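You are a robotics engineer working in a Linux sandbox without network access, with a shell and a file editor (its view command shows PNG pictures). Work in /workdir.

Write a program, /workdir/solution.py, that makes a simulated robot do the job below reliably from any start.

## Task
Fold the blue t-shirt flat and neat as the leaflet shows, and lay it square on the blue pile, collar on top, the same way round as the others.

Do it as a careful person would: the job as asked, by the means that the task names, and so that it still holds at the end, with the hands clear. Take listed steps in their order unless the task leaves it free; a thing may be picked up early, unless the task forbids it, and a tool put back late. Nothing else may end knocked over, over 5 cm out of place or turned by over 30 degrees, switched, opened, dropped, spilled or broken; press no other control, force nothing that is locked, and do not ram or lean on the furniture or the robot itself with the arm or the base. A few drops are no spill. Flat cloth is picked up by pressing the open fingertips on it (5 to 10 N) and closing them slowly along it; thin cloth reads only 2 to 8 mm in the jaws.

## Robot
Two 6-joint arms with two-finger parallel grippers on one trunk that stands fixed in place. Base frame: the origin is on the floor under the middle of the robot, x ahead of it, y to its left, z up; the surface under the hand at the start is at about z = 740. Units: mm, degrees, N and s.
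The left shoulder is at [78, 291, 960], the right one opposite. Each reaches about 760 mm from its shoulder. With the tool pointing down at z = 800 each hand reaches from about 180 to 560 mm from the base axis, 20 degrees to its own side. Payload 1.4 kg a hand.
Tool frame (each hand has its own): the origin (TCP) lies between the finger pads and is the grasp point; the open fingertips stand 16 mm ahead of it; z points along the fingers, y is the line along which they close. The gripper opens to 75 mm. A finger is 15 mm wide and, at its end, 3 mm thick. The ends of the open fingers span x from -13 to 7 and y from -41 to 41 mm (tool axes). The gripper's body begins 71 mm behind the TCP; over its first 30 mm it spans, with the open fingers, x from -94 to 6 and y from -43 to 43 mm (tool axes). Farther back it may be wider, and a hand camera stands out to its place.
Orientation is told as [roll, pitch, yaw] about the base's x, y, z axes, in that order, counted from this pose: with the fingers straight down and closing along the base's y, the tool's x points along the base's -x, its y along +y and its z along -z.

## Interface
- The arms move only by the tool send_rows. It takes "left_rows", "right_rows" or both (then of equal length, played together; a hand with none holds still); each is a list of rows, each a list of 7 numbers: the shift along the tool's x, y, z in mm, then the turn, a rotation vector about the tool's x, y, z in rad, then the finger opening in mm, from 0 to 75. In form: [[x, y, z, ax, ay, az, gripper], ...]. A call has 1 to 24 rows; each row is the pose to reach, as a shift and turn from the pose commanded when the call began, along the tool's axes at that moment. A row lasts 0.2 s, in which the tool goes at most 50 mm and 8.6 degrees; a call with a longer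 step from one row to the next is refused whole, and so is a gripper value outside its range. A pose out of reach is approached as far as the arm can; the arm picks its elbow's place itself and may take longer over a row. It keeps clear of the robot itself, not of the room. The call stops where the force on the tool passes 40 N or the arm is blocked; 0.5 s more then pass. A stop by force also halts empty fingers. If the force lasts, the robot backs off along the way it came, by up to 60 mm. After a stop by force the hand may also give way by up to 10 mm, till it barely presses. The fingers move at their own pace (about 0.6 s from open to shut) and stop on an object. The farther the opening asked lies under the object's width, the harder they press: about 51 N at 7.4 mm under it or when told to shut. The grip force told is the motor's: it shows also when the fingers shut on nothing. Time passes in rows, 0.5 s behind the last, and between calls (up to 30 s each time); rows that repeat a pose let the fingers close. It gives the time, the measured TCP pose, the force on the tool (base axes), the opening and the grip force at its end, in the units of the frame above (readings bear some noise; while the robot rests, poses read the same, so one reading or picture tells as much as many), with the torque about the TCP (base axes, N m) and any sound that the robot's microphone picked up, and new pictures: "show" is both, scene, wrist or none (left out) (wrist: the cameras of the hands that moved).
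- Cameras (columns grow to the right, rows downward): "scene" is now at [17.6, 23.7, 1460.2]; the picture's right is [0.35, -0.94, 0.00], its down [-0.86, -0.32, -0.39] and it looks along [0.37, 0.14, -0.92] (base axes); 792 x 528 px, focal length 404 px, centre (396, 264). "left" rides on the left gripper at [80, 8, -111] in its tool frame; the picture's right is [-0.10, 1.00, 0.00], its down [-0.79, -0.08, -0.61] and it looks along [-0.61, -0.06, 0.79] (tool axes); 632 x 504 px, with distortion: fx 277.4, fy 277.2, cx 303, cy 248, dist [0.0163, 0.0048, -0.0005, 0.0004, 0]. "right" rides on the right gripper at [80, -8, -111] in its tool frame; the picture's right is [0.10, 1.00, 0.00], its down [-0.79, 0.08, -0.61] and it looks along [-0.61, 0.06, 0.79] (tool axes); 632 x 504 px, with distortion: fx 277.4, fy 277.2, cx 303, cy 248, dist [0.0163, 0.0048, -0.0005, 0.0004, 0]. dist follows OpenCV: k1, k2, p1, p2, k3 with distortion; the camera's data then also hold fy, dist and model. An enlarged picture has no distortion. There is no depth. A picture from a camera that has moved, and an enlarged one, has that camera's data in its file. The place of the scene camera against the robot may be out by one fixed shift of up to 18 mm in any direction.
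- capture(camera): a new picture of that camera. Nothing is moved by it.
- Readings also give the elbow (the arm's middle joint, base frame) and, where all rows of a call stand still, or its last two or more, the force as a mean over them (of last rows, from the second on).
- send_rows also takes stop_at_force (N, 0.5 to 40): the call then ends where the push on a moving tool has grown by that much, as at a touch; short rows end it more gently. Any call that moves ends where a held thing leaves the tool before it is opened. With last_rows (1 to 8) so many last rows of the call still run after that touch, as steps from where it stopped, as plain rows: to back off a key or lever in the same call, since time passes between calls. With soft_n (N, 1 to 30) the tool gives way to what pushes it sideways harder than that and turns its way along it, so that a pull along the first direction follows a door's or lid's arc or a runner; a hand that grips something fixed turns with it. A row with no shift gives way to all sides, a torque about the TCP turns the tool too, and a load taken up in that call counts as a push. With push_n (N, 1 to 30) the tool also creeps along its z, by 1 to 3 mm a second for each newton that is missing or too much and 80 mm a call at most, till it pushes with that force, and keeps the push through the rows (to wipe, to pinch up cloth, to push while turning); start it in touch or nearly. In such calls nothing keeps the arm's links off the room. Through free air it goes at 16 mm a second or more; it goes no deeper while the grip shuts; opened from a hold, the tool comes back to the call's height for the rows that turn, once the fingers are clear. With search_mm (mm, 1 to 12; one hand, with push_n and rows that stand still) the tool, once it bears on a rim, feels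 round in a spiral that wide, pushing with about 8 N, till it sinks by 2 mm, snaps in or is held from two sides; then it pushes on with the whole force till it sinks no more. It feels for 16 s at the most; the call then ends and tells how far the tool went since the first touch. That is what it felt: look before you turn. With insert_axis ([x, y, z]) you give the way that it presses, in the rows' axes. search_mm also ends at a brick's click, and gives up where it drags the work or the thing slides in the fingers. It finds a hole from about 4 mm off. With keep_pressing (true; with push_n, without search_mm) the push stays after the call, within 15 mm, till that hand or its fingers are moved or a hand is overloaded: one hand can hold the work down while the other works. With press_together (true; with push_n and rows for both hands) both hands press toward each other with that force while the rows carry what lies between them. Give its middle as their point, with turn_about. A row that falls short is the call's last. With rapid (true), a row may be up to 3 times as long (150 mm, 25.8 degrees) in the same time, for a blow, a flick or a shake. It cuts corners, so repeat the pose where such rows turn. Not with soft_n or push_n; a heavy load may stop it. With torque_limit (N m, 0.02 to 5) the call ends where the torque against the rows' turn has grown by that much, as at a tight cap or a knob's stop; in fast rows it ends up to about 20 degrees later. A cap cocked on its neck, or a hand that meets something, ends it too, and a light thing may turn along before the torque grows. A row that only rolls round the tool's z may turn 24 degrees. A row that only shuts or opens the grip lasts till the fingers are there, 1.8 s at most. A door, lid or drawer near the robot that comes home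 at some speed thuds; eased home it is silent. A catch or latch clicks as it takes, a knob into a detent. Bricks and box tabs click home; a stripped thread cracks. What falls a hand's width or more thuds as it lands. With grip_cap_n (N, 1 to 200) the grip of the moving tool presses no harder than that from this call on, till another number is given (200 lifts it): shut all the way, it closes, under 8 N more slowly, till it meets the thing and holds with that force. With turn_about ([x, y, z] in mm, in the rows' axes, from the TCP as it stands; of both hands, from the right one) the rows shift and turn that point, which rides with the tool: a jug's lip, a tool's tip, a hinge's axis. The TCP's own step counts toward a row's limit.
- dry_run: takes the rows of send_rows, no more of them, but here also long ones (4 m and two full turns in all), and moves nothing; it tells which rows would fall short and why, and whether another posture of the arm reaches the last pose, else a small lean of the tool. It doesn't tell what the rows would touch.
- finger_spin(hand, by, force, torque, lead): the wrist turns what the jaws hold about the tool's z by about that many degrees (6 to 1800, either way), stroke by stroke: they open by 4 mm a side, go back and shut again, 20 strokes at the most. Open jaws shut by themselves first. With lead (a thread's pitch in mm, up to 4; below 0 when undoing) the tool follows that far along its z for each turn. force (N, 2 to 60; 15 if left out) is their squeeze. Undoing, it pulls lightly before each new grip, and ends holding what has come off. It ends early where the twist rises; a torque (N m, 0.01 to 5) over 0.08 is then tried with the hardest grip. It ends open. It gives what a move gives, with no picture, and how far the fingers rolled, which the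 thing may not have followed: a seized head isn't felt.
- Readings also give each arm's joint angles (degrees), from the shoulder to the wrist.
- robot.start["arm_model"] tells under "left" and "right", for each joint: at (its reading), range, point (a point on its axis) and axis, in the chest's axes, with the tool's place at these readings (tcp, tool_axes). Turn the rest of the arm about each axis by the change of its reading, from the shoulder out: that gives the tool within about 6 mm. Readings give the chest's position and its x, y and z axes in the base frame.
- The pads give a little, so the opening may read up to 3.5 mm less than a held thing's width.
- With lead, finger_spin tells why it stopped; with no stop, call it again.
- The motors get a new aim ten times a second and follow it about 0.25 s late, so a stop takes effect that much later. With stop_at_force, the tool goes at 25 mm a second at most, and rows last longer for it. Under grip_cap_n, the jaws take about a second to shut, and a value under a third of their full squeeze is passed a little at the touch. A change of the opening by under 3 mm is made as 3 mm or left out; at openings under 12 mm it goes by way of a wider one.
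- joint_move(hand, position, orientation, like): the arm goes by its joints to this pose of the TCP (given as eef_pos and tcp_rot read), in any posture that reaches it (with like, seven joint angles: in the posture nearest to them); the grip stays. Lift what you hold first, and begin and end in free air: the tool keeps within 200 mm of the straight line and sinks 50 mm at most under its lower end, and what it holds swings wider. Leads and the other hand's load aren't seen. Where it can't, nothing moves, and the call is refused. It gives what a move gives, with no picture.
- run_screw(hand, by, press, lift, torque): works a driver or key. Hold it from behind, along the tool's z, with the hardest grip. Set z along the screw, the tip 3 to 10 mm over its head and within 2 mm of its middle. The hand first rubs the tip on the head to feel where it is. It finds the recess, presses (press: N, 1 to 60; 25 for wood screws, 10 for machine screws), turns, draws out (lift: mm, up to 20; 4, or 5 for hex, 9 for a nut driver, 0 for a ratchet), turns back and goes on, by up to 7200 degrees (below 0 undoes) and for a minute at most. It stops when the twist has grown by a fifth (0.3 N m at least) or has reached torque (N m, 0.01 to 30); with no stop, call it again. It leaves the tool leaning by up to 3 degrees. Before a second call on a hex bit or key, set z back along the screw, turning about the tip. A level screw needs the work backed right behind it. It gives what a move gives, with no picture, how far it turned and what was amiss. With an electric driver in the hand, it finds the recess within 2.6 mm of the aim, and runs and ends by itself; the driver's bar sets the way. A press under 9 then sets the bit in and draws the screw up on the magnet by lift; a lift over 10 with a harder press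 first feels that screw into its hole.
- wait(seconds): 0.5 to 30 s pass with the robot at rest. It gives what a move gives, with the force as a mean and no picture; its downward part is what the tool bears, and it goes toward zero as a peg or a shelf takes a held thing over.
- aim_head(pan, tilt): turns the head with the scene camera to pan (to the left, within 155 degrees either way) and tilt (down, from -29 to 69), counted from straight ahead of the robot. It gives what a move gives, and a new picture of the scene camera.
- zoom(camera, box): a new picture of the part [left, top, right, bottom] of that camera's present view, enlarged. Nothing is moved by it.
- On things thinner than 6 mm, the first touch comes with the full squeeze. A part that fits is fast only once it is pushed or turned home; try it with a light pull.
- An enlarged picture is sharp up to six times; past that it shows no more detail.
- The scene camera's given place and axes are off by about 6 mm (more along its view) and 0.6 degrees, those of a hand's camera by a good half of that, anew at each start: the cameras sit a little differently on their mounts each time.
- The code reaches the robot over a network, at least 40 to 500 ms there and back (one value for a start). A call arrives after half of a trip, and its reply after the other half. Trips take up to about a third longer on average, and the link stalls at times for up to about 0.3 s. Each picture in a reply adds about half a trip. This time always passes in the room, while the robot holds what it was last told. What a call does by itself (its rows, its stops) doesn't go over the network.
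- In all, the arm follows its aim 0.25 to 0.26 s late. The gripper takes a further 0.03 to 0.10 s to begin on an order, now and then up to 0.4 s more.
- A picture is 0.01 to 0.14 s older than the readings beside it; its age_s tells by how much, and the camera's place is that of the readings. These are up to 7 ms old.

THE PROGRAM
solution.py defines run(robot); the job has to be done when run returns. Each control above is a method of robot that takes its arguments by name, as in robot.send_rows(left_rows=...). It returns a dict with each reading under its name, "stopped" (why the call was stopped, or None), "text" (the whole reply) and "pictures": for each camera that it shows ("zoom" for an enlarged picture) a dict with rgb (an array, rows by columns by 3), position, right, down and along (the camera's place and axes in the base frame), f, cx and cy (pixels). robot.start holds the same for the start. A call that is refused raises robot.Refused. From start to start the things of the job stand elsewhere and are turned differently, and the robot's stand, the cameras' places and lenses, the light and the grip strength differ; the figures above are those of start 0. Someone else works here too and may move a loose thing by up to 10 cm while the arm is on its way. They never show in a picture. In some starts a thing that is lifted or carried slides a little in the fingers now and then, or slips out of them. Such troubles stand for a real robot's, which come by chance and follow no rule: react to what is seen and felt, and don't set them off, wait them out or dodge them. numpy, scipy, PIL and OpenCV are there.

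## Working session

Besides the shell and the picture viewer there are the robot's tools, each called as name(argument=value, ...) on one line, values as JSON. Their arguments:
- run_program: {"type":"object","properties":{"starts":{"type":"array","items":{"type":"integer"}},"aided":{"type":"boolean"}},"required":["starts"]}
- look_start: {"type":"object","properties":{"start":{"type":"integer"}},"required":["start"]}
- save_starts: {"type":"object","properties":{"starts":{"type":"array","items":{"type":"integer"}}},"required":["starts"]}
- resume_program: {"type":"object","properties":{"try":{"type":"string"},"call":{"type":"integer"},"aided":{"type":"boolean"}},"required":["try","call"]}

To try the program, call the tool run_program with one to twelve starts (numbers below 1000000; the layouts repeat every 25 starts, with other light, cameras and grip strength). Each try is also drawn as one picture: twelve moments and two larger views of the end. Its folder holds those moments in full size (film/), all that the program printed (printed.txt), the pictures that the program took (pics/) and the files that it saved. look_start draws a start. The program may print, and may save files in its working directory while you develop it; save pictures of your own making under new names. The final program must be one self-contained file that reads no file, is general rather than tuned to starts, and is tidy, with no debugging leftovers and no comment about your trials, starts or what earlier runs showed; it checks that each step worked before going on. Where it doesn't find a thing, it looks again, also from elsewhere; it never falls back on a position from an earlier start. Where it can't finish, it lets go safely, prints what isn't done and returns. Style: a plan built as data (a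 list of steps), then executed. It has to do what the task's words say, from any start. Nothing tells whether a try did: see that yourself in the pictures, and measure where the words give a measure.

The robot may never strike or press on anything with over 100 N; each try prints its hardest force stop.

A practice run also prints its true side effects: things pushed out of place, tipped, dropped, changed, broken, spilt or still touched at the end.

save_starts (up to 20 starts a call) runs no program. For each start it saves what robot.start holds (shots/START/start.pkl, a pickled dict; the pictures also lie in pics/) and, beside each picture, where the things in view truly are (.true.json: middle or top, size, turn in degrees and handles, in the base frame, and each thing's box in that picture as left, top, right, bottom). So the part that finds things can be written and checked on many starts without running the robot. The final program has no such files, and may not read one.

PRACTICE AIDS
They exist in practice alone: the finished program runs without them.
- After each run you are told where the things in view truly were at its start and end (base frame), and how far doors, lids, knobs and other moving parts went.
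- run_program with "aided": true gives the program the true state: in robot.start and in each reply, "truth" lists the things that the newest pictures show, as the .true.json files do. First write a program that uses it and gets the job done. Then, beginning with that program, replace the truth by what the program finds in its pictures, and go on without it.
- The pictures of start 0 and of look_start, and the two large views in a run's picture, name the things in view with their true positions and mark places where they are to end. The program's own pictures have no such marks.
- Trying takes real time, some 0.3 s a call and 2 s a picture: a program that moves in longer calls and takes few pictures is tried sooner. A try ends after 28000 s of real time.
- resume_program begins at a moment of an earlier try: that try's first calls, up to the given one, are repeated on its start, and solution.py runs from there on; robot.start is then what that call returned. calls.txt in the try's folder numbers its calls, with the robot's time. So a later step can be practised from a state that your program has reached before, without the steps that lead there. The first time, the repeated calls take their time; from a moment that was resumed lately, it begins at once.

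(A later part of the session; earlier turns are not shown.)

```bash
cd /workdir/src; grep -H "on pile" ../runs/043_*/log.txt | sed 's/.*runs.//' | cut -c1-110; python3 fin.py 043; cat fin.py; cat fw.py
```

```text
043_start150/log.txt:on pile [  6.9 -21.9] 5.82 0.86
043_start150/log.txt:on pile [  6.9 -21.9] 5.82 0.86
043_start153/log.txt:on pile [  6.6 -13.7] 0.94 0.79
043_start153/log.txt:on pile [  6.6 -13.7] 0.94 0.79
043_start155/log.txt:on pile [-4.7 -6.7] 0.78 0.76
043_start155/log.txt:on pile [-4.7 -6.7] 0.78 0.76
043_start157/log.txt:on pile [ 1.5 -5.2] 8.29 0.85
043_start157/log.txt:on pile [ 1.5 -5.2] 8.29 0.86
043_start158/log.txt:on pile [  0.2 -16.4] -7.0 0.8
043_start158/log.txt:on pile [  0.2 -16.4] -7.0 0.8
043_start160/log.txt:on pile [  5.1 -33.5] -5.2 0.82
043_start160/log.txt:on pile [  5.1 -33.5] -5.2 0.82
043_start163/log.txt:on pile [0.  6.3] 2.05 0.84
043_start163/log.txt:on pile [0.  6.3] 2.05 0.84
043_start164/log.txt:on pile [  2.4 -30.1] -2.68 0.86
043_start164/log.txt:on pile [  2.4 -30.1] -2.68 0.86
043_start165/log.txt:on pile [18.1 -5.6] 6.2 0.85
043_start165/log.txt:on pile [18.1 -5.6] 6.2 0.85
043_start167/log.txt:on pile [  8.  -14.4] 1.81 0.83
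043_start167/log.txt:on pile [  8.  -14.4] 1.81 0.83
043_start169/log.txt:on pile [  5.3 -15.8] 2.0 0.88
043_start169/log.txt:on pile [  5.3 -15.8] 2.0 0.88
043_start173/log.txt:on pile [  1.9 -14.9] 0.8 0.79
043_start173/log.txt:on pile [  1.7 -14.9] 0.8 0.79
150 9 mid [-17, -11] neck [102, -10] corners [-111, -91] [79, -106] [89, 79] [-115, 69] hem [84, 53, 15] [82, -48, 19] top 818
150 E mid [-44, 247] neck [68, 286] corners [-164, 292] [-109, 142] [76, 189] [27, 366] hem [31, 340, 15] [62, 245, 19] top 819
153 9 mid [-31, -10] neck [91, -14] corners [-116, 59] [-116, -82] [94, -72] [88, 77] hem [56, 61, 13] [55, -43, 22] top 832
153 E mid [-31, -6] neck [91, -13] corners [-119, -79] [95, -70] [89, 78] [-116, 65] hem [57, 62, 13] [55, -40, 23] top 829
155 9 mid [-27, -14] neck [84, -4] corners [-127, -95] [87, -94] [80, 84] [-115, 71] hem [70, 41, 22] [48, -70, 17] top 821
155 E mid [-27, -13] neck [86, -5] corners [-128, -93] [86, -95] [82, 85] [-114, 73] hem [71, 41, 22] [48, -70, 16] top 820
157 9 mid [-17, -9] neck [96, 11] corners [-114, 80] [-112, -86] [88, -117] [75, 98] hem [74, 47, 25] [70, -51, 14] top 816
157 E mid [-17, -7] neck [97, 10] corners [-111, 84] [-113, -82] [83, -116] [77, 99] hem [74, 47, 24] [70, -50, 14] top 816
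158 9 mid [-16, -4] neck [100, -24] corners [-123, -77] [82, -113] [86, 113] [-100, 88] hem [86, 113, 8] [66, -62, 24] top 821
158 E mid [-61, 305] neck [51, 340] corners [-178, 347] [-122, 190] [75, 252] [-24, 454] hem [-24, 454, 2] [40, 292, 24] top 820
160 9 mid [-6, -3] neck [105, -28] corners [-104, 75] [-96, -98] [117, -82] [73, 102] hem [86, 40, 24] [114, -85, 17] top 817
160 E mid [-6, -1] neck [104, -26] corners [-97, -95] [113, -85] [75, 103] [-103, 80] hem [87, 40, 24] [113, -85, 18] top 817
163 9 mid [-16, -7] neck [99, 3] corners [-100, 86] [-116, -95] [88, -98] [90, 83] hem [93, 49, 20] [75, -42, 25] top 817
163 E mid [-16, -3] neck [99, 4] corners [-116, -91] [88, -97] [93, 84] [-98, 90] hem [95, 50, 19] [74, -41, 24] top 817
164 9 mid [-9, -4] neck [105, -20] corners [-108, -96] [94, -109] [83, 124] [-101, 91] hem [85, 115, 6] [95, -82, 15] top 817
164 E mid [-9, -4] neck [104, -20] corners [-108, -95] [91, -109] [84, 124] [-101, 92] hem [86, 115, 4] [92, -82, 14] top 817
165 9 mid [5, -4] neck [115, 11] corners [-104, 80] [-90, -89] [111, -106] [94, 105] hem [94, 66, 18] [76, -94, 10] top 816
165 E mid [5, -1] neck [116, 13] corners [-104, 84] [-90, -88] [110, -102] [95, 106] hem [92, 68, 17] [77, -88, 12] top 817
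167 9 mid [-15, -5] neck [107, -16] corners [-101, -95] [97, -105] [98, 84] [-110, 80] hem [73, 84, 20] [62, -43, 17] top 822
167 E mid [-15, -4] neck [108, -16] corners [-101, -94] [96, -105] [99, 84] [-109, 83] hem [74, 85, 20] [61, -42, 17] top 822
169 9 mid [-11, -10] neck [102, -10] corners [-104, 78] [-98, -103] [96, -107] [93, 78] hem [79, 30, 19] [86, -72, 24] top 817
169 E mid [-11, -5] neck [102, -7] corners [-98, -100] [95, -105] [91, 82] [-106, 81] hem [79, 33, 20] [86, -69, 23] top 817
173 9 mid [-18, -3] neck [99, -2] corners [-114, 83] [-93, -102] [95, -103] [81, 98] hem [65, 57, 12] [67, -47, 21] top 824
173 E mid [-19, 2] neck [98, 1] corners [-113, 89] [-94, -98] [91, -100] [82, 100] hem [65, 60, 12] [66, -44, 21] top 823
"""fin.py RUN [starts]: the packet against the true pile, on landing (9) and at the end (11)"""
import sys,re
from sheet import *
for d in dirs(sys.argv[1],sys.argv[2] if len(sys.argv)>2 else None):
    L=open(d+'/log.txt').read(); TR=r'TRUTH c (\[.*?\]) own (\[\[.*?\]\]) top (\S+) neck (\[.*?\]) corners (.*)'; TP=r'TRUTH pile (\[.*?\]) (\S+)'
    for n,part in (('9',L.split('STEP 10')[0]),('E',L)):
        if 'STEP 9' not in L and 'STEP 11' not in L: continue
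        seg=part.split('STEP 9' if n=='9' else 'STEP 11')[-1]; pl=re.findall(TP,seg); tr=re.findall(TR,seg)
        if not pl or not tr or 'on pile' not in L and n=='9': continue
        c=np.array(eval(pl[-1][0])); a=np.radians(float(pl[-1][1])); M=np.array([[np.cos(a),np.sin(a),0],[-np.sin(a),np.cos(a),0],[0,0,1]])
        f=lambda p:((np.array(eval(p))-c)@M.T).round().astype(int); t=tr[-1]; K=f(t[4])[:,:2]
        print(d.split('start')[1],n,'mid',f(t[0])[:2].tolist(),'neck',f(t[3])[:2].tolist(),'corners',*K.tolist(),'hem',*f(t[1])[:2].tolist(),'top',int(float(t[2])))
import sys,re
from sheet import *
arr=lambda s:np.array(s.split(),float)
for r in sys.argv[1].split(','):
  for d in dirs(r,None):
    L=open(d+'/log.txt').read(); TR=r'TRUTH c (\[.*?\]) own (\[\[.*?\]\]) top (\S+) neck (\[.*?\]) corners (.*)'
    if 'on pile' not in L or 'STEP 7' not in L: continue
    s7=L.split('STEP 7')[1].split('STEP 8')[0]; s9=L.split('STEP 9')[1].split('STEP 10')[0]
    def wid(seg):
        t=re.findall(TR,seg)[-1]; K=np.array(eval(t[4]))[:,:2]; n=np.array(eval(t[3]))[:2]; K=K[np.argsort(np.linalg.norm(K-n,axis=1))]
        u=K[:2].mean(0)-K[2:].mean(0); u/=np.linalg.norm(u); v=np.array([-u[1],u[0]])
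        return np.array([abs((K[2]-K[3])@v),abs((K[0]-K[1])@v)]).round().astype(int)
    o={h:arr(x)[:2].astype(int) for h,x in re.findall(r'sighted (\w+) \[(.*)\]',s9)}
    a,b=wid(s7),wid(s9); g=re.findall(r'gap (\S+)\n',s9.split('\npile')[0])[-2:]
    print(d[-12:],'before',a,'after',b,'d',b-a,'offs',o['left'],o['right'],'apart',o['left'][1]-o['right'][1],re.findall(r'abreast (\[.*?\] \d+)',L)[:1],g,re.findall(r'packet Spot\(.*,(\S+)\)',s7)[-1])
```

run_program(starts=[175,178,182,183,189,185,177,188,198,195,187,192], aided=true)

```text
start 175: the program ran to its end; ended at 237 s after 142 calls; force stops 0; side effects: none; picture: runs/046_start175/film.png
truly, at the start (base frame, mm): blue t-shirt middle [484.0, 55.0, 742.0], its own corners (two of the hem, then the upper outer ends) [[269.0, -133.0, 742.0], [238.0, 199.0, 741.0], [575.0, 317.0, 743.0], [622.0, -186.0, 743.0]], the middle of its top edge [686.0, 74.0, 742.0], 100% lying open; folded blue t-shirt middle [532.0, 446.0, 771.0], turned -89.0 degrees; folded blue t-shirt middle [542.0, 450.0, 750.0], turned -92.0 degrees
truly, at the end (base frame, mm): blue t-shirt middle [512.0, 428.0, 794.0], its own corners (two of the hem, then the upper outer ends) [[599.0, 494.0, 785.0], [618.0, 394.0, 789.0], [543.0, 493.0, 797.0], [556.0, 384.0, 802.0]], the middle of its top edge [627.0, 432.0, 783.0], 27% lying open; red pillar candle middle [337.0, 670.0, 771.0], turned 90.0 degrees; candle socket middle [337.0, 755.0, 748.0], turned 90.0 degrees; top frame middle [452.0, 710.0, 746.0], turned -90.0 degrees
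The shirt is folded and lies on the pile.

start 178: the program ran to its end; ended at 332 s after 223 calls; force stops 3, the hardest at 48 N; side effects: none; picture: runs/046_start178/film.png
truly, at the start (base frame, mm): blue t-shirt middle [428.0, 0.0, 742.0], its own corners (two of the hem, then the upper outer ends) [[197.0, -166.0, 742.0], [196.0, 167.0, 742.0], [543.0, 253.0, 743.0], [543.0, -252.0, 743.0]], the middle of its top edge [631.0, 0.0, 742.0], 100% lying open; folded blue t-shirt middle [373.0, 442.0, 771.0], turned -115.0 degrees; folded blue t-shirt middle [382.0, 447.0, 750.0], turned -117.0 degrees; leaflet middle [737.0, 323.0, 873.0], turned -91.0 degrees
truly, at the end (base frame, mm): blue t-shirt middle [362.0, 453.0, 796.0], its own corners (two of the hem, then the upper outer ends) [[471.0, 483.0, 787.0], [432.0, 371.0, 790.0], [410.0, 500.0, 801.0], [415.0, 402.0, 790.0]], the middle of its top edge [463.0, 397.0, 783.0], 27% lying open; red pillar candle middle [237.0, 620.0, 771.0], turned 90.0 degrees; candle socket middle [237.0, 705.0, 748.0], turned 90.0 degrees; folded blue t-shirt middle [373.0, 432.0, 771.0], turned -113.0 degrees; top frame middle [352.0, 660.0, 746.0], turned -90.0 degrees; folded blue t-shirt middle [386.0, 428.0, 750.0], turned -111.0 degrees; lantern base middle [357.0, 830.0, 752.0], turned -90.0 degrees; lantern roof middle [497.0, 660.0, 772.0], turned -90.0 degrees
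The shirt is folded and lies on the pile.

start 182: the program ran to its end; ended at 352 s after 184 calls; force stops 0; side effects: none; picture: runs/046_start182/film.png
truly, at the start (base frame, mm): blue t-shirt middle [401.0, 57.0, 742.0], its own corners (two of the hem, then the upper outer ends) [[166.0, -105.0, 742.0], [173.0, 228.0, 742.0], [521.0, 307.0, 743.0], [510.0, -198.0, 743.0]], the middle of its top edge [604.0, 53.0, 742.0], 100% lying open; folded blue t-shirt middle [353.0, 452.0, 771.0], turned -89.0 degrees; folded blue t-shirt middle [363.0, 455.0, 750.0], turned -92.0 degrees
truly, at the end (base frame, mm): blue t-shirt middle [336.0, 433.0, 796.0], its own corners (two of the hem, then the upper outer ends) [[420.0, 501.0, 787.0], [434.0, 386.0, 786.0], [360.0, 482.0, 799.0], [354.0, 378.0, 801.0]], the middle of its top edge [450.0, 426.0, 783.0], 27% lying open; red pillar candle middle [237.0, 670.0, 771.0], turned 90.0 degrees; folded blue t-shirt middle [353.0, 438.0, 771.0], turned -86.0 degrees; folded blue t-shirt middle [364.0, 441.0, 750.0], turned -88.0 degrees; candle socket middle [237.0, 755.0, 748.0], turned 90.0 degrees; top frame middle [352.0, 710.0, 746.0], turned -90.0 degrees
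The shirt is folded and lies on the pile.

start 183: the program ran to its end; ended at 257 s after 170 calls; force stops 0; side effects: class pile was pushed out of place; picture: runs/046_start183/film.png
truly, at the start (base frame, mm): blue t-shirt middle [528.0, 50.0, 742.0], its own corners (two of the hem, then the upper outer ends) [[297.0, -117.0, 742.0], [297.0, 216.0, 742.0], [643.0, 302.0, 743.0], [643.0, -202.0, 743.0]], the middle of its top edge [731.0, 50.0, 742.0], 100% lying open; folded blue t-shirt middle [528.0, 471.0, 771.0], turned -62.0 degrees; folded blue t-shirt middle [535.0, 475.0, 750.0], turned -65.0 degrees
truly, at the end (base frame, mm): blue t-shirt middle [482.0, 409.0, 793.0], its own corners (two of the hem, then the upper outer ends) [[472.0, 549.0, 790.0], [580.0, 455.0, 787.0], [481.0, 464.0, 787.0], [536.0, 398.0, 800.0]], the middle of its top edge [553.0, 497.0, 784.0], 29% lying open; red pillar candle middle [337.0, 670.0, 771.0], turned 90.0 degrees; candle socket middle [337.0, 755.0, 748.0], turned 90.0 degrees; folded blue t-shirt middle [487.0, 433.0, 771.0], turned -34.0 degrees; top frame middle [452.0, 710.0, 746.0], turned -90.0 degrees
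Could not slide the pile back to its place: the hand has no room to slide the pile.
Not done: slide the pile back to its place

start 189: the program ran to its end; ended at 312 s after 192 calls; force stops 0; side effects: none; picture: runs/046_start189/film.png
truly, at the start (base frame, mm): blue t-shirt middle [528.0, 100.0, 742.0], its own corners (two of the hem, then the upper outer ends) [[297.0, -67.0, 742.0], [297.0, 266.0, 742.0], [643.0, 352.0, 743.0], [643.0, -152.0, 743.0]], the middle of its top edge [731.0, 100.0, 742.0], 100% lying open; folded blue t-shirt middle [423.0, 475.0, 771.0], turned -90.0 degrees; folded blue t-shirt middle [433.0, 477.0, 750.0], turned -93.0 degrees
truly, at the end (base frame, mm): blue t-shirt middle [447.0, 485.0, 796.0], its own corners (two of the hem, then the upper outer ends) [[532.0, 523.0, 787.0], [520.0, 422.0, 789.0], [528.0, 508.0, 792.0], [424.0, 554.0, 793.0]], the middle of its top edge [570.0, 472.0, 780.0], 27% lying open; red pillar candle middle [337.0, 720.0, 771.0], turned 90.0 degrees; folded blue t-shirt middle [451.0, 470.0, 771.0], turned -92.0 degrees; folded blue t-shirt middle [461.0, 468.0, 750.0], turned -93.0 degrees; candle socket middle [337.0, 805.0, 748.0], turned 90.0 degrees
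Could not slide the pile back to its place: the hand has no room to slide the pile.
Not done: slide the pile back to its place

start 185: the program ran to its end; ended at 307 s after 178 calls; force stops 0; side effects: none; picture: runs/046_start185/film.png
truly, at the start (base frame, mm): blue t-shirt middle [431.0, -143.0, 742.0], its own corners (two of the hem, then the upper outer ends) [[210.0, -323.0, 742.0], [190.0, 9.0, 741.0], [530.0, 116.0, 743.0], [562.0, -387.0, 743.0]], the middle of its top edge [633.0, -130.0, 742.0], 100% lying open; folded blue t-shirt middle [385.0, 347.0, 771.0], turned -103.0 degrees; folded blue t-shirt middle [395.0, 346.0, 750.0], turned -106.0 degrees
truly, at the end (base frame, mm): blue t-shirt middle [382.0, 331.0, 797.0], its own corners (two of the hem, then the upper outer ends) [[473.0, 328.0, 790.0], [459.0, 236.0, 783.0], [429.0, 372.0, 802.0], [389.0, 266.0, 805.0]], the middle of its top edge [490.0, 293.0, 783.0], 27% lying open; red pillar candle middle [287.0, 520.0, 771.0], turned 90.0 degrees; candle socket middle [287.0, 605.0, 748.0], turned 90.0 degrees; top frame middle [402.0, 560.0, 746.0], turned -90.0 degrees; folded blue t-shirt middle [392.0, 335.0, 771.0], turned -102.0 degrees; folded blue t-shirt middle [401.0, 328.0, 750.0], turned -103.0 degrees; lantern base middle [407.0, 730.0, 752.0], turned -90.0 degrees
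The shirt is folded and lies on the pile.

start 177: the program ran to its end; ended at 272 s after 150 calls; force stops 0; side effects: lantern leaflet was pushed out of place; picture: runs/046_start177/film.png
truly, at the start (base frame, mm): blue t-shirt middle [406.0, 14.0, 742.0], its own corners (two of the hem, then the upper outer ends) [[175.0, -153.0, 742.0], [174.0, 180.0, 742.0], [519.0, 267.0, 743.0], [522.0, -238.0, 743.0]], the middle of its top edge [609.0, 15.0, 742.0], 100% lying open; folded blue t-shirt middle [356.0, 450.0, 771.0], turned -111.0 degrees; folded blue t-shirt middle [366.0, 453.0, 750.0], turned -114.0 degrees
truly, at the end (base frame, mm): blue t-shirt middle [345.0, 432.0, 794.0], its own corners (two of the hem, then the upper outer ends) [[461.0, 439.0, 788.0], [433.0, 360.0, 786.0], [384.0, 446.0, 799.0], [339.0, 383.0, 795.0]], the middle of its top edge [453.0, 401.0, 786.0], 27% lying open; red pillar candle middle [237.0, 620.0, 771.0], turned 90.0 degrees; candle socket middle [237.0, 705.0, 748.0], turned 90.0 degrees; folded blue t-shirt middle [367.0, 427.0, 771.0], turned -113.0 degrees; folded blue t-shirt middle [374.0, 425.0, 750.0], turned -114.0 degrees; top frame middle [352.0, 660.0, 746.0], turned -90.0 degrees; lantern roof middle [497.0, 660.0, 772.0], turned -90.0 degrees; lantern base middle [357.0, 830.0, 752.0], turned -90.0 degrees
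The shirt is folded and lies on the pile.

start 188: the program ran to its end; ended at 278 s after 161 calls; force stops 0; side effects: none; picture: runs/046_start188/film.png
truly, at the start (base frame, mm): blue t-shirt middle [408.0, 23.0, 742.0], its own corners (two of the hem, then the upper outer ends) [[175.0, -142.0, 742.0], [178.0, 191.0, 742.0], [525.0, 274.0, 743.0], [521.0, -230.0, 743.0]], the middle of its top edge [611.0, 22.0, 742.0], 100% lying open; folded blue t-shirt middle [374.0, 436.0, 771.0], turned -101.0 degrees; folded blue t-shirt middle [383.0, 434.0, 750.0], turned -103.0 degrees; leaflet middle [732.0, 385.0, 873.0], turned -94.0 degrees
truly, at the end (base frame, mm): blue t-shirt middle [357.0, 426.0, 793.0], its own corners (two of the hem, then the upper outer ends) [[462.0, 462.0, 794.0], [442.0, 371.0, 786.0], [418.0, 446.0, 788.0], [365.0, 379.0, 795.0]], the middle of its top edge [473.0, 421.0, 783.0], 29% lying open; red pillar candle middle [237.0, 620.0, 771.0], turned 90.0 degrees; candle socket middle [237.0, 705.0, 748.0], turned 90.0 degrees; folded blue t-shirt middle [376.0, 421.0, 771.0], turned -99.0 degrees; folded blue t-shirt middle [385.0, 414.0, 750.0], turned -100.0 degrees; top frame middle [352.0, 660.0, 746.0], turned -90.0 degrees; lantern base middle [357.0, 830.0, 752.0], turned -90.0 degrees
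The shirt is folded and lies on the pile.

start 198: the program ran to its end; ended at 329 s after 164 calls; force stops 0; side effects: none; picture: runs/046_start198/film.png
truly, at the start (base frame, mm): blue t-shirt middle [404.0, 54.0, 742.0], its own corners (two of the hem, then the upper outer ends) [[177.0, -118.0, 742.0], [168.0, 215.0, 742.0], [513.0, 309.0, 743.0], [525.0, -195.0, 743.0]], the middle of its top edge [607.0, 59.0, 742.0], 100% lying open; folded blue t-shirt middle [348.0, 474.0, 771.0], turned -80.0 degrees; folded blue t-shirt middle [359.0, 486.0, 750.0], turned -83.0 degrees; leaflet middle [716.0, 412.0, 873.0], turned -92.0 degrees
truly, at the end (base frame, mm): blue t-shirt middle [342.0, 461.0, 794.0], its own corners (two of the hem, then the upper outer ends) [[434.0, 535.0, 788.0], [448.0, 450.0, 786.0], [370.0, 513.0, 798.0], [379.0, 421.0, 796.0]], the middle of its top edge [456.0, 470.0, 783.0], 28% lying open; red pillar candle middle [237.0, 670.0, 771.0], turned 90.0 degrees; folded blue t-shirt middle [356.0, 466.0, 771.0], turned -79.0 degrees; folded blue t-shirt middle [366.0, 474.0, 750.0], turned -80.0 degrees; candle socket middle [237.0, 755.0, 748.0], turned 90.0 degrees; top frame middle [352.0, 710.0, 746.0], turned -90.0 degrees
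The shirt is folded and lies on the pile.

start 195: the program ran to its end; ended at 260 s after 148 calls; force stops 0; side effects: none; picture: runs/046_start195/film.png
truly, at the start (base frame, mm): blue t-shirt middle [412.0, -56.0, 742.0], its own corners (two of the hem, then the upper outer ends) [[179.0, -221.0, 742.0], [182.0, 112.0, 742.0], [529.0, 195.0, 743.0], [525.0, -309.0, 743.0]], the middle of its top edge [615.0, -58.0, 742.0], 100% lying open; folded blue t-shirt middle [367.0, 316.0, 771.0], turned -78.0 degrees; folded blue t-shirt middle [378.0, 328.0, 750.0], turned -81.0 degrees
truly, at the end (base frame, mm): blue t-shirt middle [344.0, 310.0, 794.0], its own corners (two of the hem, then the upper outer ends) [[425.0, 402.0, 787.0], [454.0, 297.0, 786.0], [352.0, 366.0, 794.0], [383.0, 270.0, 794.0]], the middle of its top edge [454.0, 338.0, 784.0], 28% lying open; red pillar candle middle [237.0, 570.0, 771.0], turned 90.0 degrees; candle socket middle [237.0, 655.0, 748.0], turned 90.0 degrees; top frame middle [352.0, 610.0, 746.0], turned -90.0 degrees; folded blue t-shirt middle [364.0, 314.0, 771.0], turned -73.0 degrees; folded blue t-shirt middle [374.0, 318.0, 750.0], turned -75.0 degrees; lantern base middle [357.0, 780.0, 752.0], turned -90.0 degrees; lantern roof middle [497.0, 610.0, 772.0], turned -90.0 degrees
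The shirt is folded and lies on the pile.

start 187: the program ran to its end; ended at 260 s after 136 calls; force stops 0; side effects: none; picture: runs/046_start187/film.png
truly, at the start (base frame, mm): blue t-shirt middle [528.0, 100.0, 742.0], its own corners (two of the hem, then the upper outer ends) [[297.0, -66.0, 742.0], [296.0, 267.0, 742.0], [643.0, 353.0, 743.0], [643.0, -152.0, 743.0]], the middle of its top edge [731.0, 100.0, 742.0], 100% lying open; folded blue t-shirt middle [468.0, 488.0, 771.0], turned -60.0 degrees; folded blue t-shirt middle [474.0, 493.0, 750.0], turned -63.0 degrees
truly, at the end (base frame, mm): blue t-shirt middle [467.0, 483.0, 792.0], its own corners (two of the hem, then the upper outer ends) [[525.0, 590.0, 789.0], [598.0, 489.0, 791.0], [480.0, 536.0, 787.0], [520.0, 460.0, 798.0]], the middle of its top edge [562.0, 543.0, 785.0], 29% lying open; red pillar candle middle [337.0, 720.0, 771.0], turned 90.0 degrees; folded blue t-shirt middle [472.0, 486.0, 771.0], turned -60.0 degrees; folded blue t-shirt middle [480.0, 484.0, 750.0], turned -61.0 degrees; candle socket middle [337.0, 805.0, 748.0], turned 90.0 degrees
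The shirt is folded and lies on the pile.

start 192: the program ran to its end; ended at 274 s after 127 calls; force stops 0; side effects: none; picture: runs/046_start192/film.png
truly, at the start (base frame, mm): blue t-shirt middle [497.0, 55.0, 742.0], its own corners (two of the hem, then the upper outer ends) [[260.0, -103.0, 742.0], [272.0, 230.0, 742.0], [621.0, 303.0, 743.0], [603.0, -202.0, 743.0]], the middle of its top edge [700.0, 47.0, 742.0], 100% lying open; folded blue t-shirt middle [397.0, 413.0, 771.0], turned -96.0 degrees; folded blue t-shirt middle [407.0, 410.0, 750.0], turned -99.0 degrees
truly, at the end (base frame, mm): blue t-shirt middle [386.0, 407.0, 793.0], its own corners (two of the hem, then the upper outer ends) [[495.0, 464.0, 791.0], [493.0, 335.0, 793.0], [432.0, 448.0, 792.0], [407.0, 360.0, 797.0]], the middle of its top edge [497.0, 409.0, 786.0], 29% lying open; red pillar candle middle [337.0, 670.0, 771.0], turned 90.0 degrees; folded blue t-shirt middle [399.0, 404.0, 771.0], turned -93.0 degrees; folded blue t-shirt middle [409.0, 402.0, 750.0], turned -94.0 degrees; candle socket middle [337.0, 755.0, 748.0], turned 90.0 degrees; top frame middle [452.0, 710.0, 746.0], turned -90.0 degrees
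The shirt is folded and lies on the pile.
```

```bash
cd /workdir/src; python3 fin.py 046 | grep " 9 "; grep -c MISSED ../runs/046_*/log.txt | sed 's/.*start//' | tr '\n' ' '; echo; grep -H "RETRY\|AGAIN\|FAILED\|^>" ../runs/046_*/log.txt | sed 's/.*start//' | cut -c1-150; for s in 183 189 177; do echo == $s; sed -n '/STEP 8/,$p' ../runs/046_start$s/log.txt | grep "slide\|^home\|^pile\|TRUTH pile\|STEP" | cut -c1-170; done
```

```text
175 9 mid [-14, -12] neck [100, -20] corners [-111, -97] [93, -101] [98, 70] [-106, 77] hem [80, 44, 15] [89, -58, 18] top 815
177 9 mid [-22, -8] neck [90, 8] corners [-110, 83] [-105, -92] [77, -100] [78, 90] hem [80, 47, 17] [88, -37, 15] top 814
178 9 mid [-17, 8] neck [96, -2] corners [-117, 74] [-105, -83] [94, -73] [79, 108] hem [69, 80, 16] [79, -37, 19] top 821
182 9 mid [-17, -7] neck [96, -20] corners [-92, 85] [-109, -89] [87, -101] [97, 67] hem [71, 57, 17] [79, -60, 15] top 816
183 9 mid [-23, -15] neck [90, -26] corners [-133, -85] [73, -116] [89, 69] [-105, 83] hem [89, 69, 18] [69, -72, 18] top 817
185 9 mid [-9, -8] neck [104, -22] corners [-98, -94] [99, -102] [102, 70] [-96, 84] hem [80, 9, 19] [86, -84, 12] top 816
187 9 mid [-5, -2] neck [107, 3] corners [-98, -93] [106, -94] [94, 92] [-103, 86] hem [99, 63, 18] [111, -62, 20] top 815
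188 9 mid [-19, -5] neck [96, 11] corners [-116, 79] [-112, -90] [87, -100] [88, 90] hem [78, 51, 23] [75, -42, 15] top 813
189 9 mid [-5, 10] neck [117, 3] corners [-98, -72] [104, -96] [105, 73] [-101, 86] hem [77, 52, 16] [71, -50, 18] top 819
192 9 mid [-14, -1] neck [97, 10] corners [-107, 91] [-106, -95] [97, -90] [76, 104] hem [91, 65, 20] [99, -63, 22] top 812
195 9 mid [-20, -2] neck [93, -7] corners [-114, 84] [-114, -88] [92, -88] [83, 83] hem [83, 62, 16] [82, -47, 15] top 815
198 9 mid [-14, -4] neck [99, -17] corners [-114, -90] [87, -106] [93, 82] [-108, 86] hem [90, 51, 17] [88, -36, 15] top 815
175/log.txt:1 177/log.txt:0 178/log.txt:1 182/log.txt:1 183/log.txt:1 185/log.txt:2 187/log.txt:1 188/log.txt:0 189/log.txt:1 192/log.txt:0 195/log.txt:0 198/log.txt:0 
175/log.txt:AGAIN turn the packet round
177/log.txt:AGAIN turn the packet round
178/log.txt:> stopped in row 7 (right hand): the force on the tool passed its limit at 48 N (the readings are from after the stop); the commanded pose
178/log.txt:> stopped in row 4 (right hand): the force on the tool passed its limit at 44 N (the readings are from after the stop); the commanded pose
178/log.txt:AGAIN turn the packet round
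178/log.txt:> stopped in row 19 (left hand): the force on the tool passed its limit at 40 N (the readings are from after the stop); the commanded pose
178/log.txt:AGAIN slide the pile back to its place
182/log.txt:> stopped in row 4 (right hand): the held thing left the tool; the commanded pose is now the measured one
182/log.txt:RETRY the cloth was not carried all the way
182/log.txt:AGAIN fold the second side and sleeve in
183/log.txt:AGAIN slide the pile back to its place
183/log.txt:FAILED slide the pile back to its place the hand has no room to slide the pile
185/log.txt:AGAIN turn the packet round
188/log.txt:AGAIN find the shirt and the pile
188/log.txt:AGAIN find the shirt and the pile
189/log.txt:> stopped in row 7 (left hand): the held thing left the tool; the commanded pose is now the measured one
189/log.txt:RETRY the cloth was not carried all the way
189/log.txt:AGAIN fold the first side and sleeve in
189/log.txt:> left hand out of reach, approached as far as the arm can: row 1 (row 1: the arm can't take that pose from this posture; short by 7.0 mm 
189/log.txt:RETRY the fingertips did not meet the table
189/log.txt:AGAIN turn the packet over onto the pile
189/log.txt:AGAIN slide the pile back to its place
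189/log.txt:FAILED slide the pile back to its place the hand has no room to slide the pile
== 183
STEP 8 slide the pile within reach of both hands call 107 t 165.1
zoom call 108 slide the pile within reach of both hands
pile Spot((517.5,470.0),27.8) 0.82
slide Spot((517.5,470.0),27.8) Spot((521.3,175.0),-20.0) side -90 skew -3.18 offset 46.02 lean -30 roll 5 room 21
zoom call 110 slide the pile within reach of both hands
  TRUTH pile [528.0, 471.0, 771.0] 28.0 0
pile Spot((516.8,470.3),28.6) 0.85
zoom call 121 slide the pile within reach of both hands
pile Spot((526.0,169.8),-22.5) 0.86
STEP 9 turn the packet over onto the pile call 121 t 184.7
  TRUTH pile [531.0, 170.0, 771.0] -23.0 0
pile Spot((526.0,169.8),-22.5) 0.86
STEP 10 square it on the pile call 155 t 231.2
STEP 11 slide the pile back to its place call 156 t 231.2
slide Spot((526.0,169.8),-22.5) Spot((517.5,470.0),27.8) side 90 skew -1.05 offset -40.39 lean 0 roll -20 room 30
zoom call 158 slide the pile back to its place
  TRUTH pile [531.0, 170.0, 771.0] -23.0 0
pile Spot((525.9,169.2),-23.6) 0.39
zoom call 169 slide the pile back to its place
  TRUTH pile [487.0, 433.0, 771.0] 56.0 0
pile Spot((470.8,434.7),58.4) 0.83
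home [-57.7  -9.4] 30.6
AGAIN slide the pile back to its place
slide Spot((470.8,434.7),58.4) Spot((517.5,470.0),27.8) side 0 skew -6.06 offset 37.0 lean 0 roll 25 room -136
FAILED slide the pile back to its place the hand has no room to slide the pile
== 189
STEP 8 slide the pile within reach of both hands call 122 t 206.4
zoom call 123 slide the pile within reach of both hands
  TRUTH pile [423.0, 475.0, 771.0] 0.0 0
pile Spot((416.3,480.2),-0.4) 0.84
slide Spot((416.3,480.2),-0.4) Spot((413.6,175.0),-2.0) side -90 skew 0.72 offset 0.1 lean 0 roll 0 room 24
zoom call 125 slide the pile within reach of both hands
  TRUTH pile [423.0, 475.0, 771.0] 0.0 0
pile Spot((416.7,478.9),-1.0) 0.85
zoom call 134 slide the pile within reach of both hands
pile Spot((411.0,186.3),-5.5) 0.86
STEP 9 turn the packet over onto the pile call 134 t 222.9
  TRUTH pile [416.0, 179.0, 771.0] -6.0 0
pile Spot((411.0,186.3),-5.5) 0.86
STEP 10 square it on the pile call 177 t 285.9
STEP 11 slide the pile back to its place call 178 t 285.9
slide Spot((411.0,186.3),-5.5) Spot((416.3,480.2),-0.4) side 90 skew 1.95 offset -7.56 lean 10 roll 0 room 20
zoom call 180 slide the pile back to its place
  TRUTH pile [416.0, 179.0, 771.0] -6.0 0
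pile Spot((354.2,113.0),47.0) 0.16
zoom call 191 slide the pile back to its place
  TRUTH pile [451.0, 470.0, 771.0] -2.0 0
pile Spot((446.4,485.9),-2.6) 0.84
home [30.1  6. ] -2.18
AGAIN slide the pile back to its place
slide Spot((446.4,485.9),-2.6) Spot((416.3,480.2),-0.4) side -180 skew 12.31 offset -37.0 lean 0 roll -25 room -173
FAILED slide the pile back to its place the hand has no room to slide the pile
== 177
STEP 8 slide the pile within reach of both hands call 106 t 192.3
zoom call 107 slide the pile within reach of both hands
  TRUTH pile [356.0, 450.0, 771.0] -21.0 0
pile Spot((350.5,448.2),-20.1) 0.83
slide Spot((350.5,448.2),-20.1) Spot((342.3,175.0),10.0) side -90 skew 3.35 offset -33.26 lean 0 roll 0 room 42
zoom call 109 slide the pile within reach of both hands
  TRUTH pile [356.0, 450.0, 771.0] -21.0 0
pile Spot((350.5,448.2),-20.1) 0.85
zoom call 119 slide the pile within reach of both hands
  TRUTH pile [326.0, 172.0, 771.0] 5.0 0
pile Spot((318.9,173.4),5.1) 0.86
STEP 9 turn the packet over onto the pile call 119 t 209.6
  TRUTH pile [326.0, 172.0, 771.0] 5.0 0
pile Spot((318.9,173.4),5.1) 0.86
  TRUTH pile [326.0, 172.0, 771.0] 5.0 0
  TRUTH pile [326.0, 172.0, 771.0] 5.0 0
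STEP 10 square it on the pile call 138 t 248.6
  TRUTH pile [326.0, 172.0, 771.0] 5.0 0
STEP 11 slide the pile back to its place call 139 t 248.6
slide Spot((318.9,173.4),5.1) Spot((350.5,448.2),-20.1) side 90 skew 0.93 offset 21.41 lean 10 roll 0 room 22
zoom call 141 slide the pile back to its place
  TRUTH pile [326.0, 172.0, 771.0] 5.0 0
pile Spot((277.5,159.7),1.5) 0.3
zoom call 150 slide the pile back to its place
  TRUTH pile [367.0, 427.0, 771.0] -23.0 0
pile Spot((362.0,433.0),-24.8) 0.79
home [ 16.  -10.3] -4.63
```

```bash
cd /workdir/src; python3 row.py 046 6:-1,7:-1,9:-1,11:-1 160 0.75 8
```

```text
(no output)
```

View /workdir/pics/m.png

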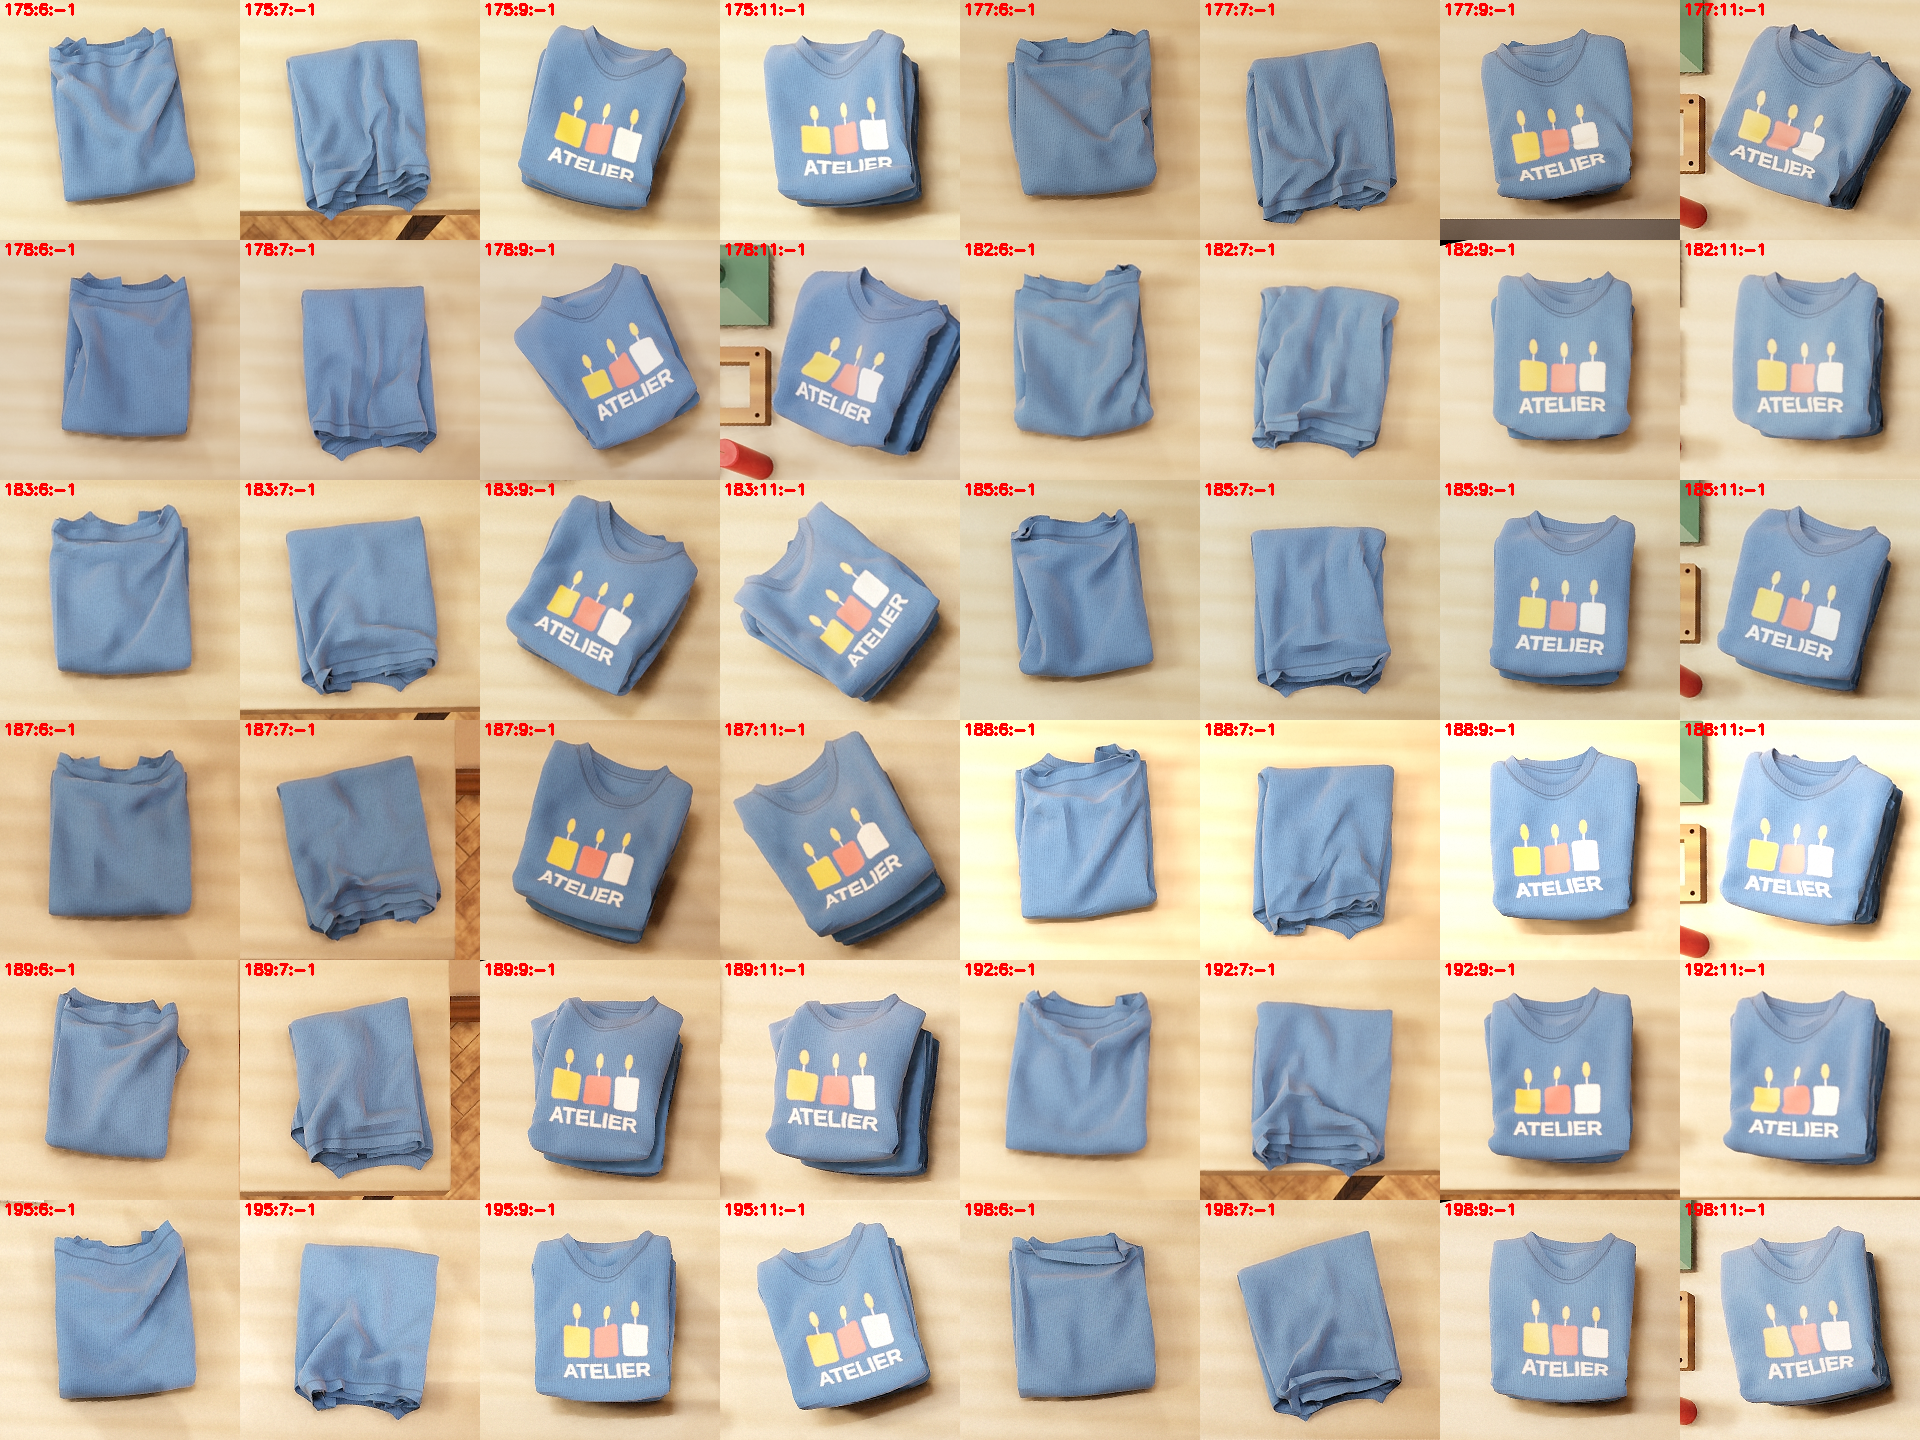

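View /workdir/runs/046_start177/film.png

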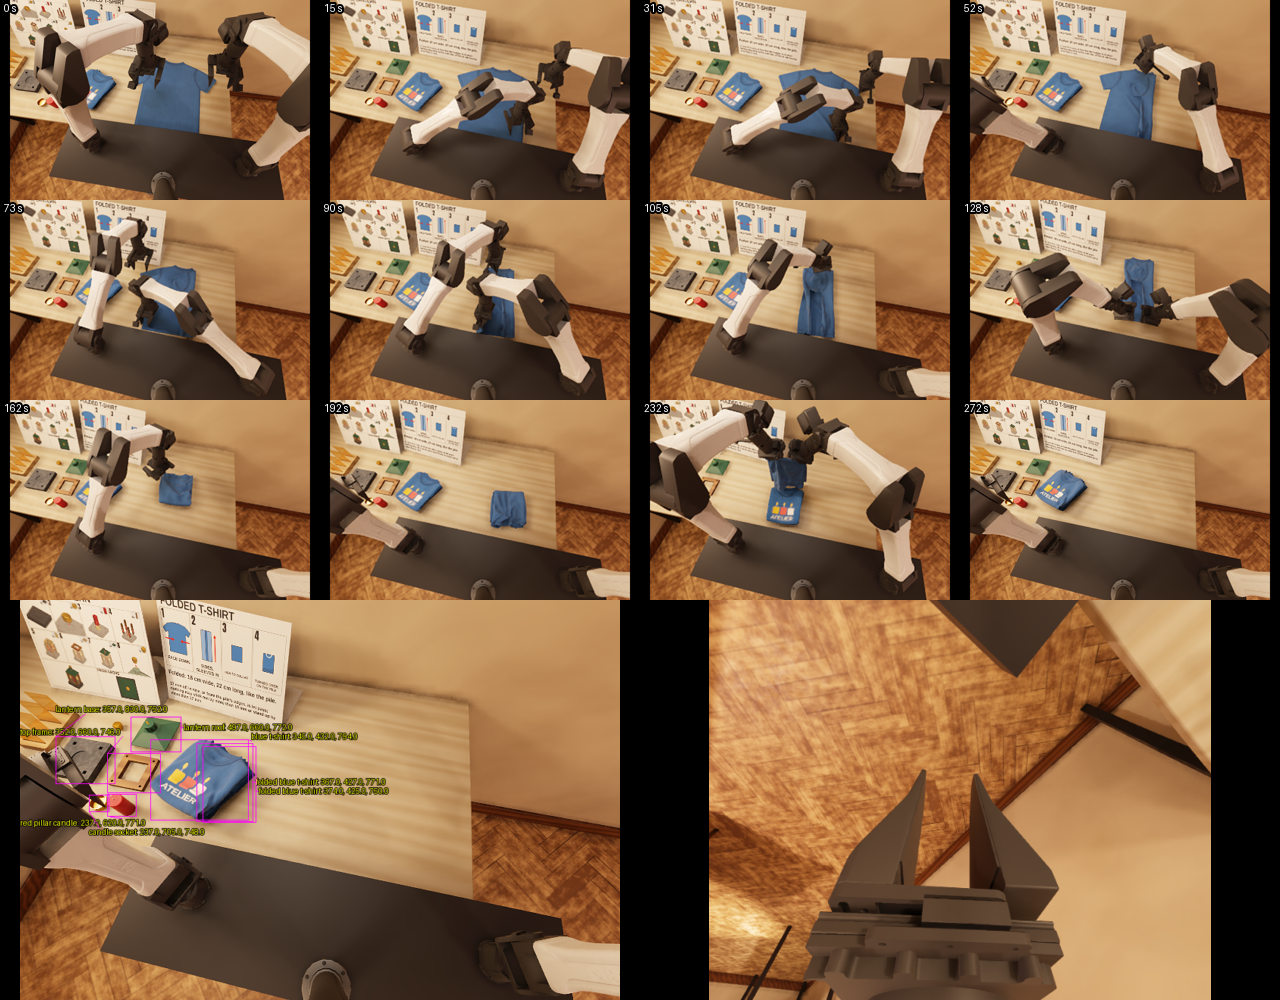

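```bash
cd /workdir/src; sed -n '1,/STEP 2/p' ../runs/046_start188/log.txt | grep -v "^  t=" | cut -c1-150; grep -B6 -A3 "passed its limit" ../runs/046_start178/log.txt | cut -c1-170; grep STEP ../runs/046_start178/log.txt | cut -c1-80
```

```text
mount [ 1.8 -6.8] [ 2.  -6.3]
mount [-1.   7.5] [3.8 7.4]
STEP 0 find the shirt and the pile call 0 t 0.0
zoom call 3 find the shirt and the pile
  TRUTH c [408.0, 23.0, 742.0] own [[175.0, -142.0, 742.0], [178.0, 191.0, 742.0], [525.0, 274.0, 743.0], [521.0, -230.0, 743.0]] top 748.0 neck [611.
  TRUTH pile [374.0, 436.0, 771.0] -11.0 0
pile None 0
AGAIN find the shirt and the pile
zoom call 5 find the shirt and the pile
  TRUTH c [408.0, 23.0, 742.0] own [[175.0, -142.0, 742.0], [178.0, 191.0, 742.0], [525.0, 274.0, 743.0], [521.0, -230.0, 743.0]] top 748.0 neck [611.
  TRUTH pile [374.0, 436.0, 771.0] -11.0 0
pile None 0
AGAIN find the shirt and the pile
zoom call 7 find the shirt and the pile
  TRUTH c [408.0, 23.0, 742.0] own [[175.0, -142.0, 742.0], [178.0, 191.0, 742.0], [525.0, 274.0, 743.0], [521.0, -230.0, 743.0]] top 748.0 neck [611.
  TRUTH pile [374.0, 436.0, 771.0] -11.0 0
pile Spot((326.2,446.0),-10.5) 0.7
shirt Spot((184.6,28.2),0.3) 0.66
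STEP 1 set the camera by the fingertips call 7 t 2.9
zoom call 9 set the camera by the fingertips
  TRUTH c [408.0, 23.0, 742.0] own [[175.0, -142.0, 742.0], [178.0, 191.0, 742.0], [525.0, 274.0, 743.0], [521.0, -230.0, 743.0]] top 748.0 neck [611.
  TRUTH pile [374.0, 436.0, 771.0] -11.0 0
zoom call 10 set the camera by the fingertips
  TRUTH c [408.0, 23.0, 742.0] own [[175.0, -142.0, 742.0], [178.0, 191.0, 742.0], [525.0, 274.0, 743.0], [521.0, -230.0, 743.0]] top 748.0 neck [611.
  TRUTH pile [374.0, 436.0, 771.0] -11.0 0
scale 0.99 tips [array([ 7.4, 10.1,  0. ]), array([10.3, 10.2,  0. ])]
pile Spot((318.8,438.0),-10.5) 0.7
shirt Spot((178.4,18.4),-0.0) 0.66
STEP 2 fold the first side and sleeve in call 10 t 13.8 layout 13 {} error [ 8.9 10.2 -3.7]
  t=140.2 r aim [268.4 -87.2 738.2] err [-0.4  0.2 -0.1] ori [92. 30. -7.] F [-0.1, 0.4, 0.0] gap 36.0
  t=141.0 r aim [268.4 -87.2 736.2] err [-0.2  0.2  0.1] ori [92. 30. -7.] F [-0.8, 0.1, 0.5] gap 36.0
  t=141.9 r aim [268.4 -87.2 734.2] err [-0.4 -1.1  0.3] ori [92. 30. -7.] F [-0.1, 1.0, 1.0] gap 36.0
  t=142.7 r aim [268.4 -87.2 732.2] err [-0.5 -1.2  1.1] ori [92. 30. -7.] F [-2.4, -4.5, 9.4] gap 36.0
  t=144.7 l aim [292.7  45.5 747. ] err [0. 0. 0.] ori [-96.  32.   7.] F [0.9, 0.3, 2.3] gap 5.0
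  t=144.7 r aim [249.2 -87.8 732.4] err [0. 0. 0.] ori [87. 31.  3.] F [-1.4, -3.0, 6.3] gap 0.0
> stopped in row 7 (right hand): the force on the tool passed its limit at 48 N (the readings are from after the stop); the commanded pose is now the measured one
  t=148.0 l aim [294.   54.2 743.2] err [ 1.  -4.4  2.6] ori [-96.  33.   8.] F [-1.2, -0.7, 4.1] gap 5.0
  t=148.0 r aim [286.4 -87.7 732.3] err [-33.2   1.3   4. ] ori [80. 31. 14.] F [-10.0, -2.3, 14.1] gap 0.0
MISSED ['right']
--
  t=170.9 r aim [269.4 -87.2 741.4] err [ 4.5 -1.7 -1.5] ori [ 94.  29. -12.] F [-0.5, 0.0, 0.5] gap 35.6
  t=171.7 r aim [269.4 -87.2 739.4] err [ 4.5 -2.3 -0.6] ori [ 94.  29. -12.] F [0.6, -0.5, 1.4] gap 35.6
  t=172.5 r aim [269.4 -87.2 737.4] err [ 4.4 -1.6 -1.3] ori [ 94.  29. -12.] F [-0.2, -0.1, 0.2] gap 35.6
  t=173.4 r aim [269.4 -87.2 735.4] err [ 4.9 -1.3 -1.3] ori [ 94.  29. -12.] F [0.0, -0.4, -0.4] gap 35.6
  t=174.2 r aim [269.4 -87.2 733.4] err [ 4.5 -1.2 -0.5] ori [ 94.  29. -12.] F [-5.0, -7.5, 17.7] gap 35.6
  t=175.5 r aim [266.5 -88.2 731.6] err [0. 0. 0.] ori [92. 30. -8.] F [-1.6, -2.1, 7.3] gap 20.5
> stopped in row 4 (right hand): the force on the tool passed its limit at 44 N (the readings are from after the stop); the commanded pose is now the measured one
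  t=178.0 r aim [287.4 -87.7 732.2] err [ 2.4 -0.4  0.7] ori [93. 29. -9.] F [-0.8, -0.6, 0.0] gap 1.7
course left [0. 0. 0.] room 38
course right [0. 0. 0.] room 27
--
  TRUTH pile [373.0, 442.0, 771.0] -25.0 0
pile Spot((369.9,428.1),-23.9) 0.85
  t=240.7 l aim [390.9 562.  748. ] err [ 1.8 -3.4 -5.1] ori [66. -1. -1.] F [-1.4, 0.0, 0.8] gap 74.9
  t=241.5 l aim [390.9 562.  745.2] err [ 2.1 -3.7 -4.8] ori [66. -1. -0.] F [-1.5, -0.5, 3.2] gap 74.9
  t=242.4 l aim [390.9 562.  743.8] err [ 1.5 -3.1 -3.5] ori [66. -1. -0.] F [-0.9, -1.5, 4.9] gap 74.6
  t=246.8 l aim [326.7 343.  742.1] err [0. 0. 0.] ori [93.  6. -5.] F [-1.4, 0.9, 1.7] gap 74.9
> stopped in row 19 (left hand): the force on the tool passed its limit at 40 N (the readings are from after the stop); the commanded pose is now the measured one
  t=248.0 l aim [292.  293.9 744.3] err [ 2.1  0.1 -0.5] ori [93.  6. -6.] F [0.1, 1.3, 0.2] gap 74.9
course left [0. 0. 0.] room 49
  t=249.8 l aim [292.  293.9 827. ] err [-1.2  0.7 -1.1] ori [93.  6. -5.] F [-0.1, 0.6, -0.6] gap 74.9
STEP 0 find the shirt and the pile call 0 t 0.0
STEP 1 set the camera by the fingertips call 3 t 3.1
STEP 2 fold the first side and sleeve in call 6 t 9.7 layout 3 {} error [16.7  1
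STEP 3 make room at the other corner call 27 t 46.3
STEP 4 fold the second side and sleeve in call 28 t 46.3
STEP 5 make room at the hem call 51 t 86.9
STEP 6 fold the hem to the collar call 70 t 112.8
STEP 7 turn the packet round call 139 t 194.3
STEP 8 slide the pile within reach of both hands call 164 t 236.1
STEP 9 turn the packet over onto the pile call 175 t 251.9
STEP 10 square it on the pile call 198 t 290.6
STEP 11 slide the pile back to its place call 199 t 290.6
```

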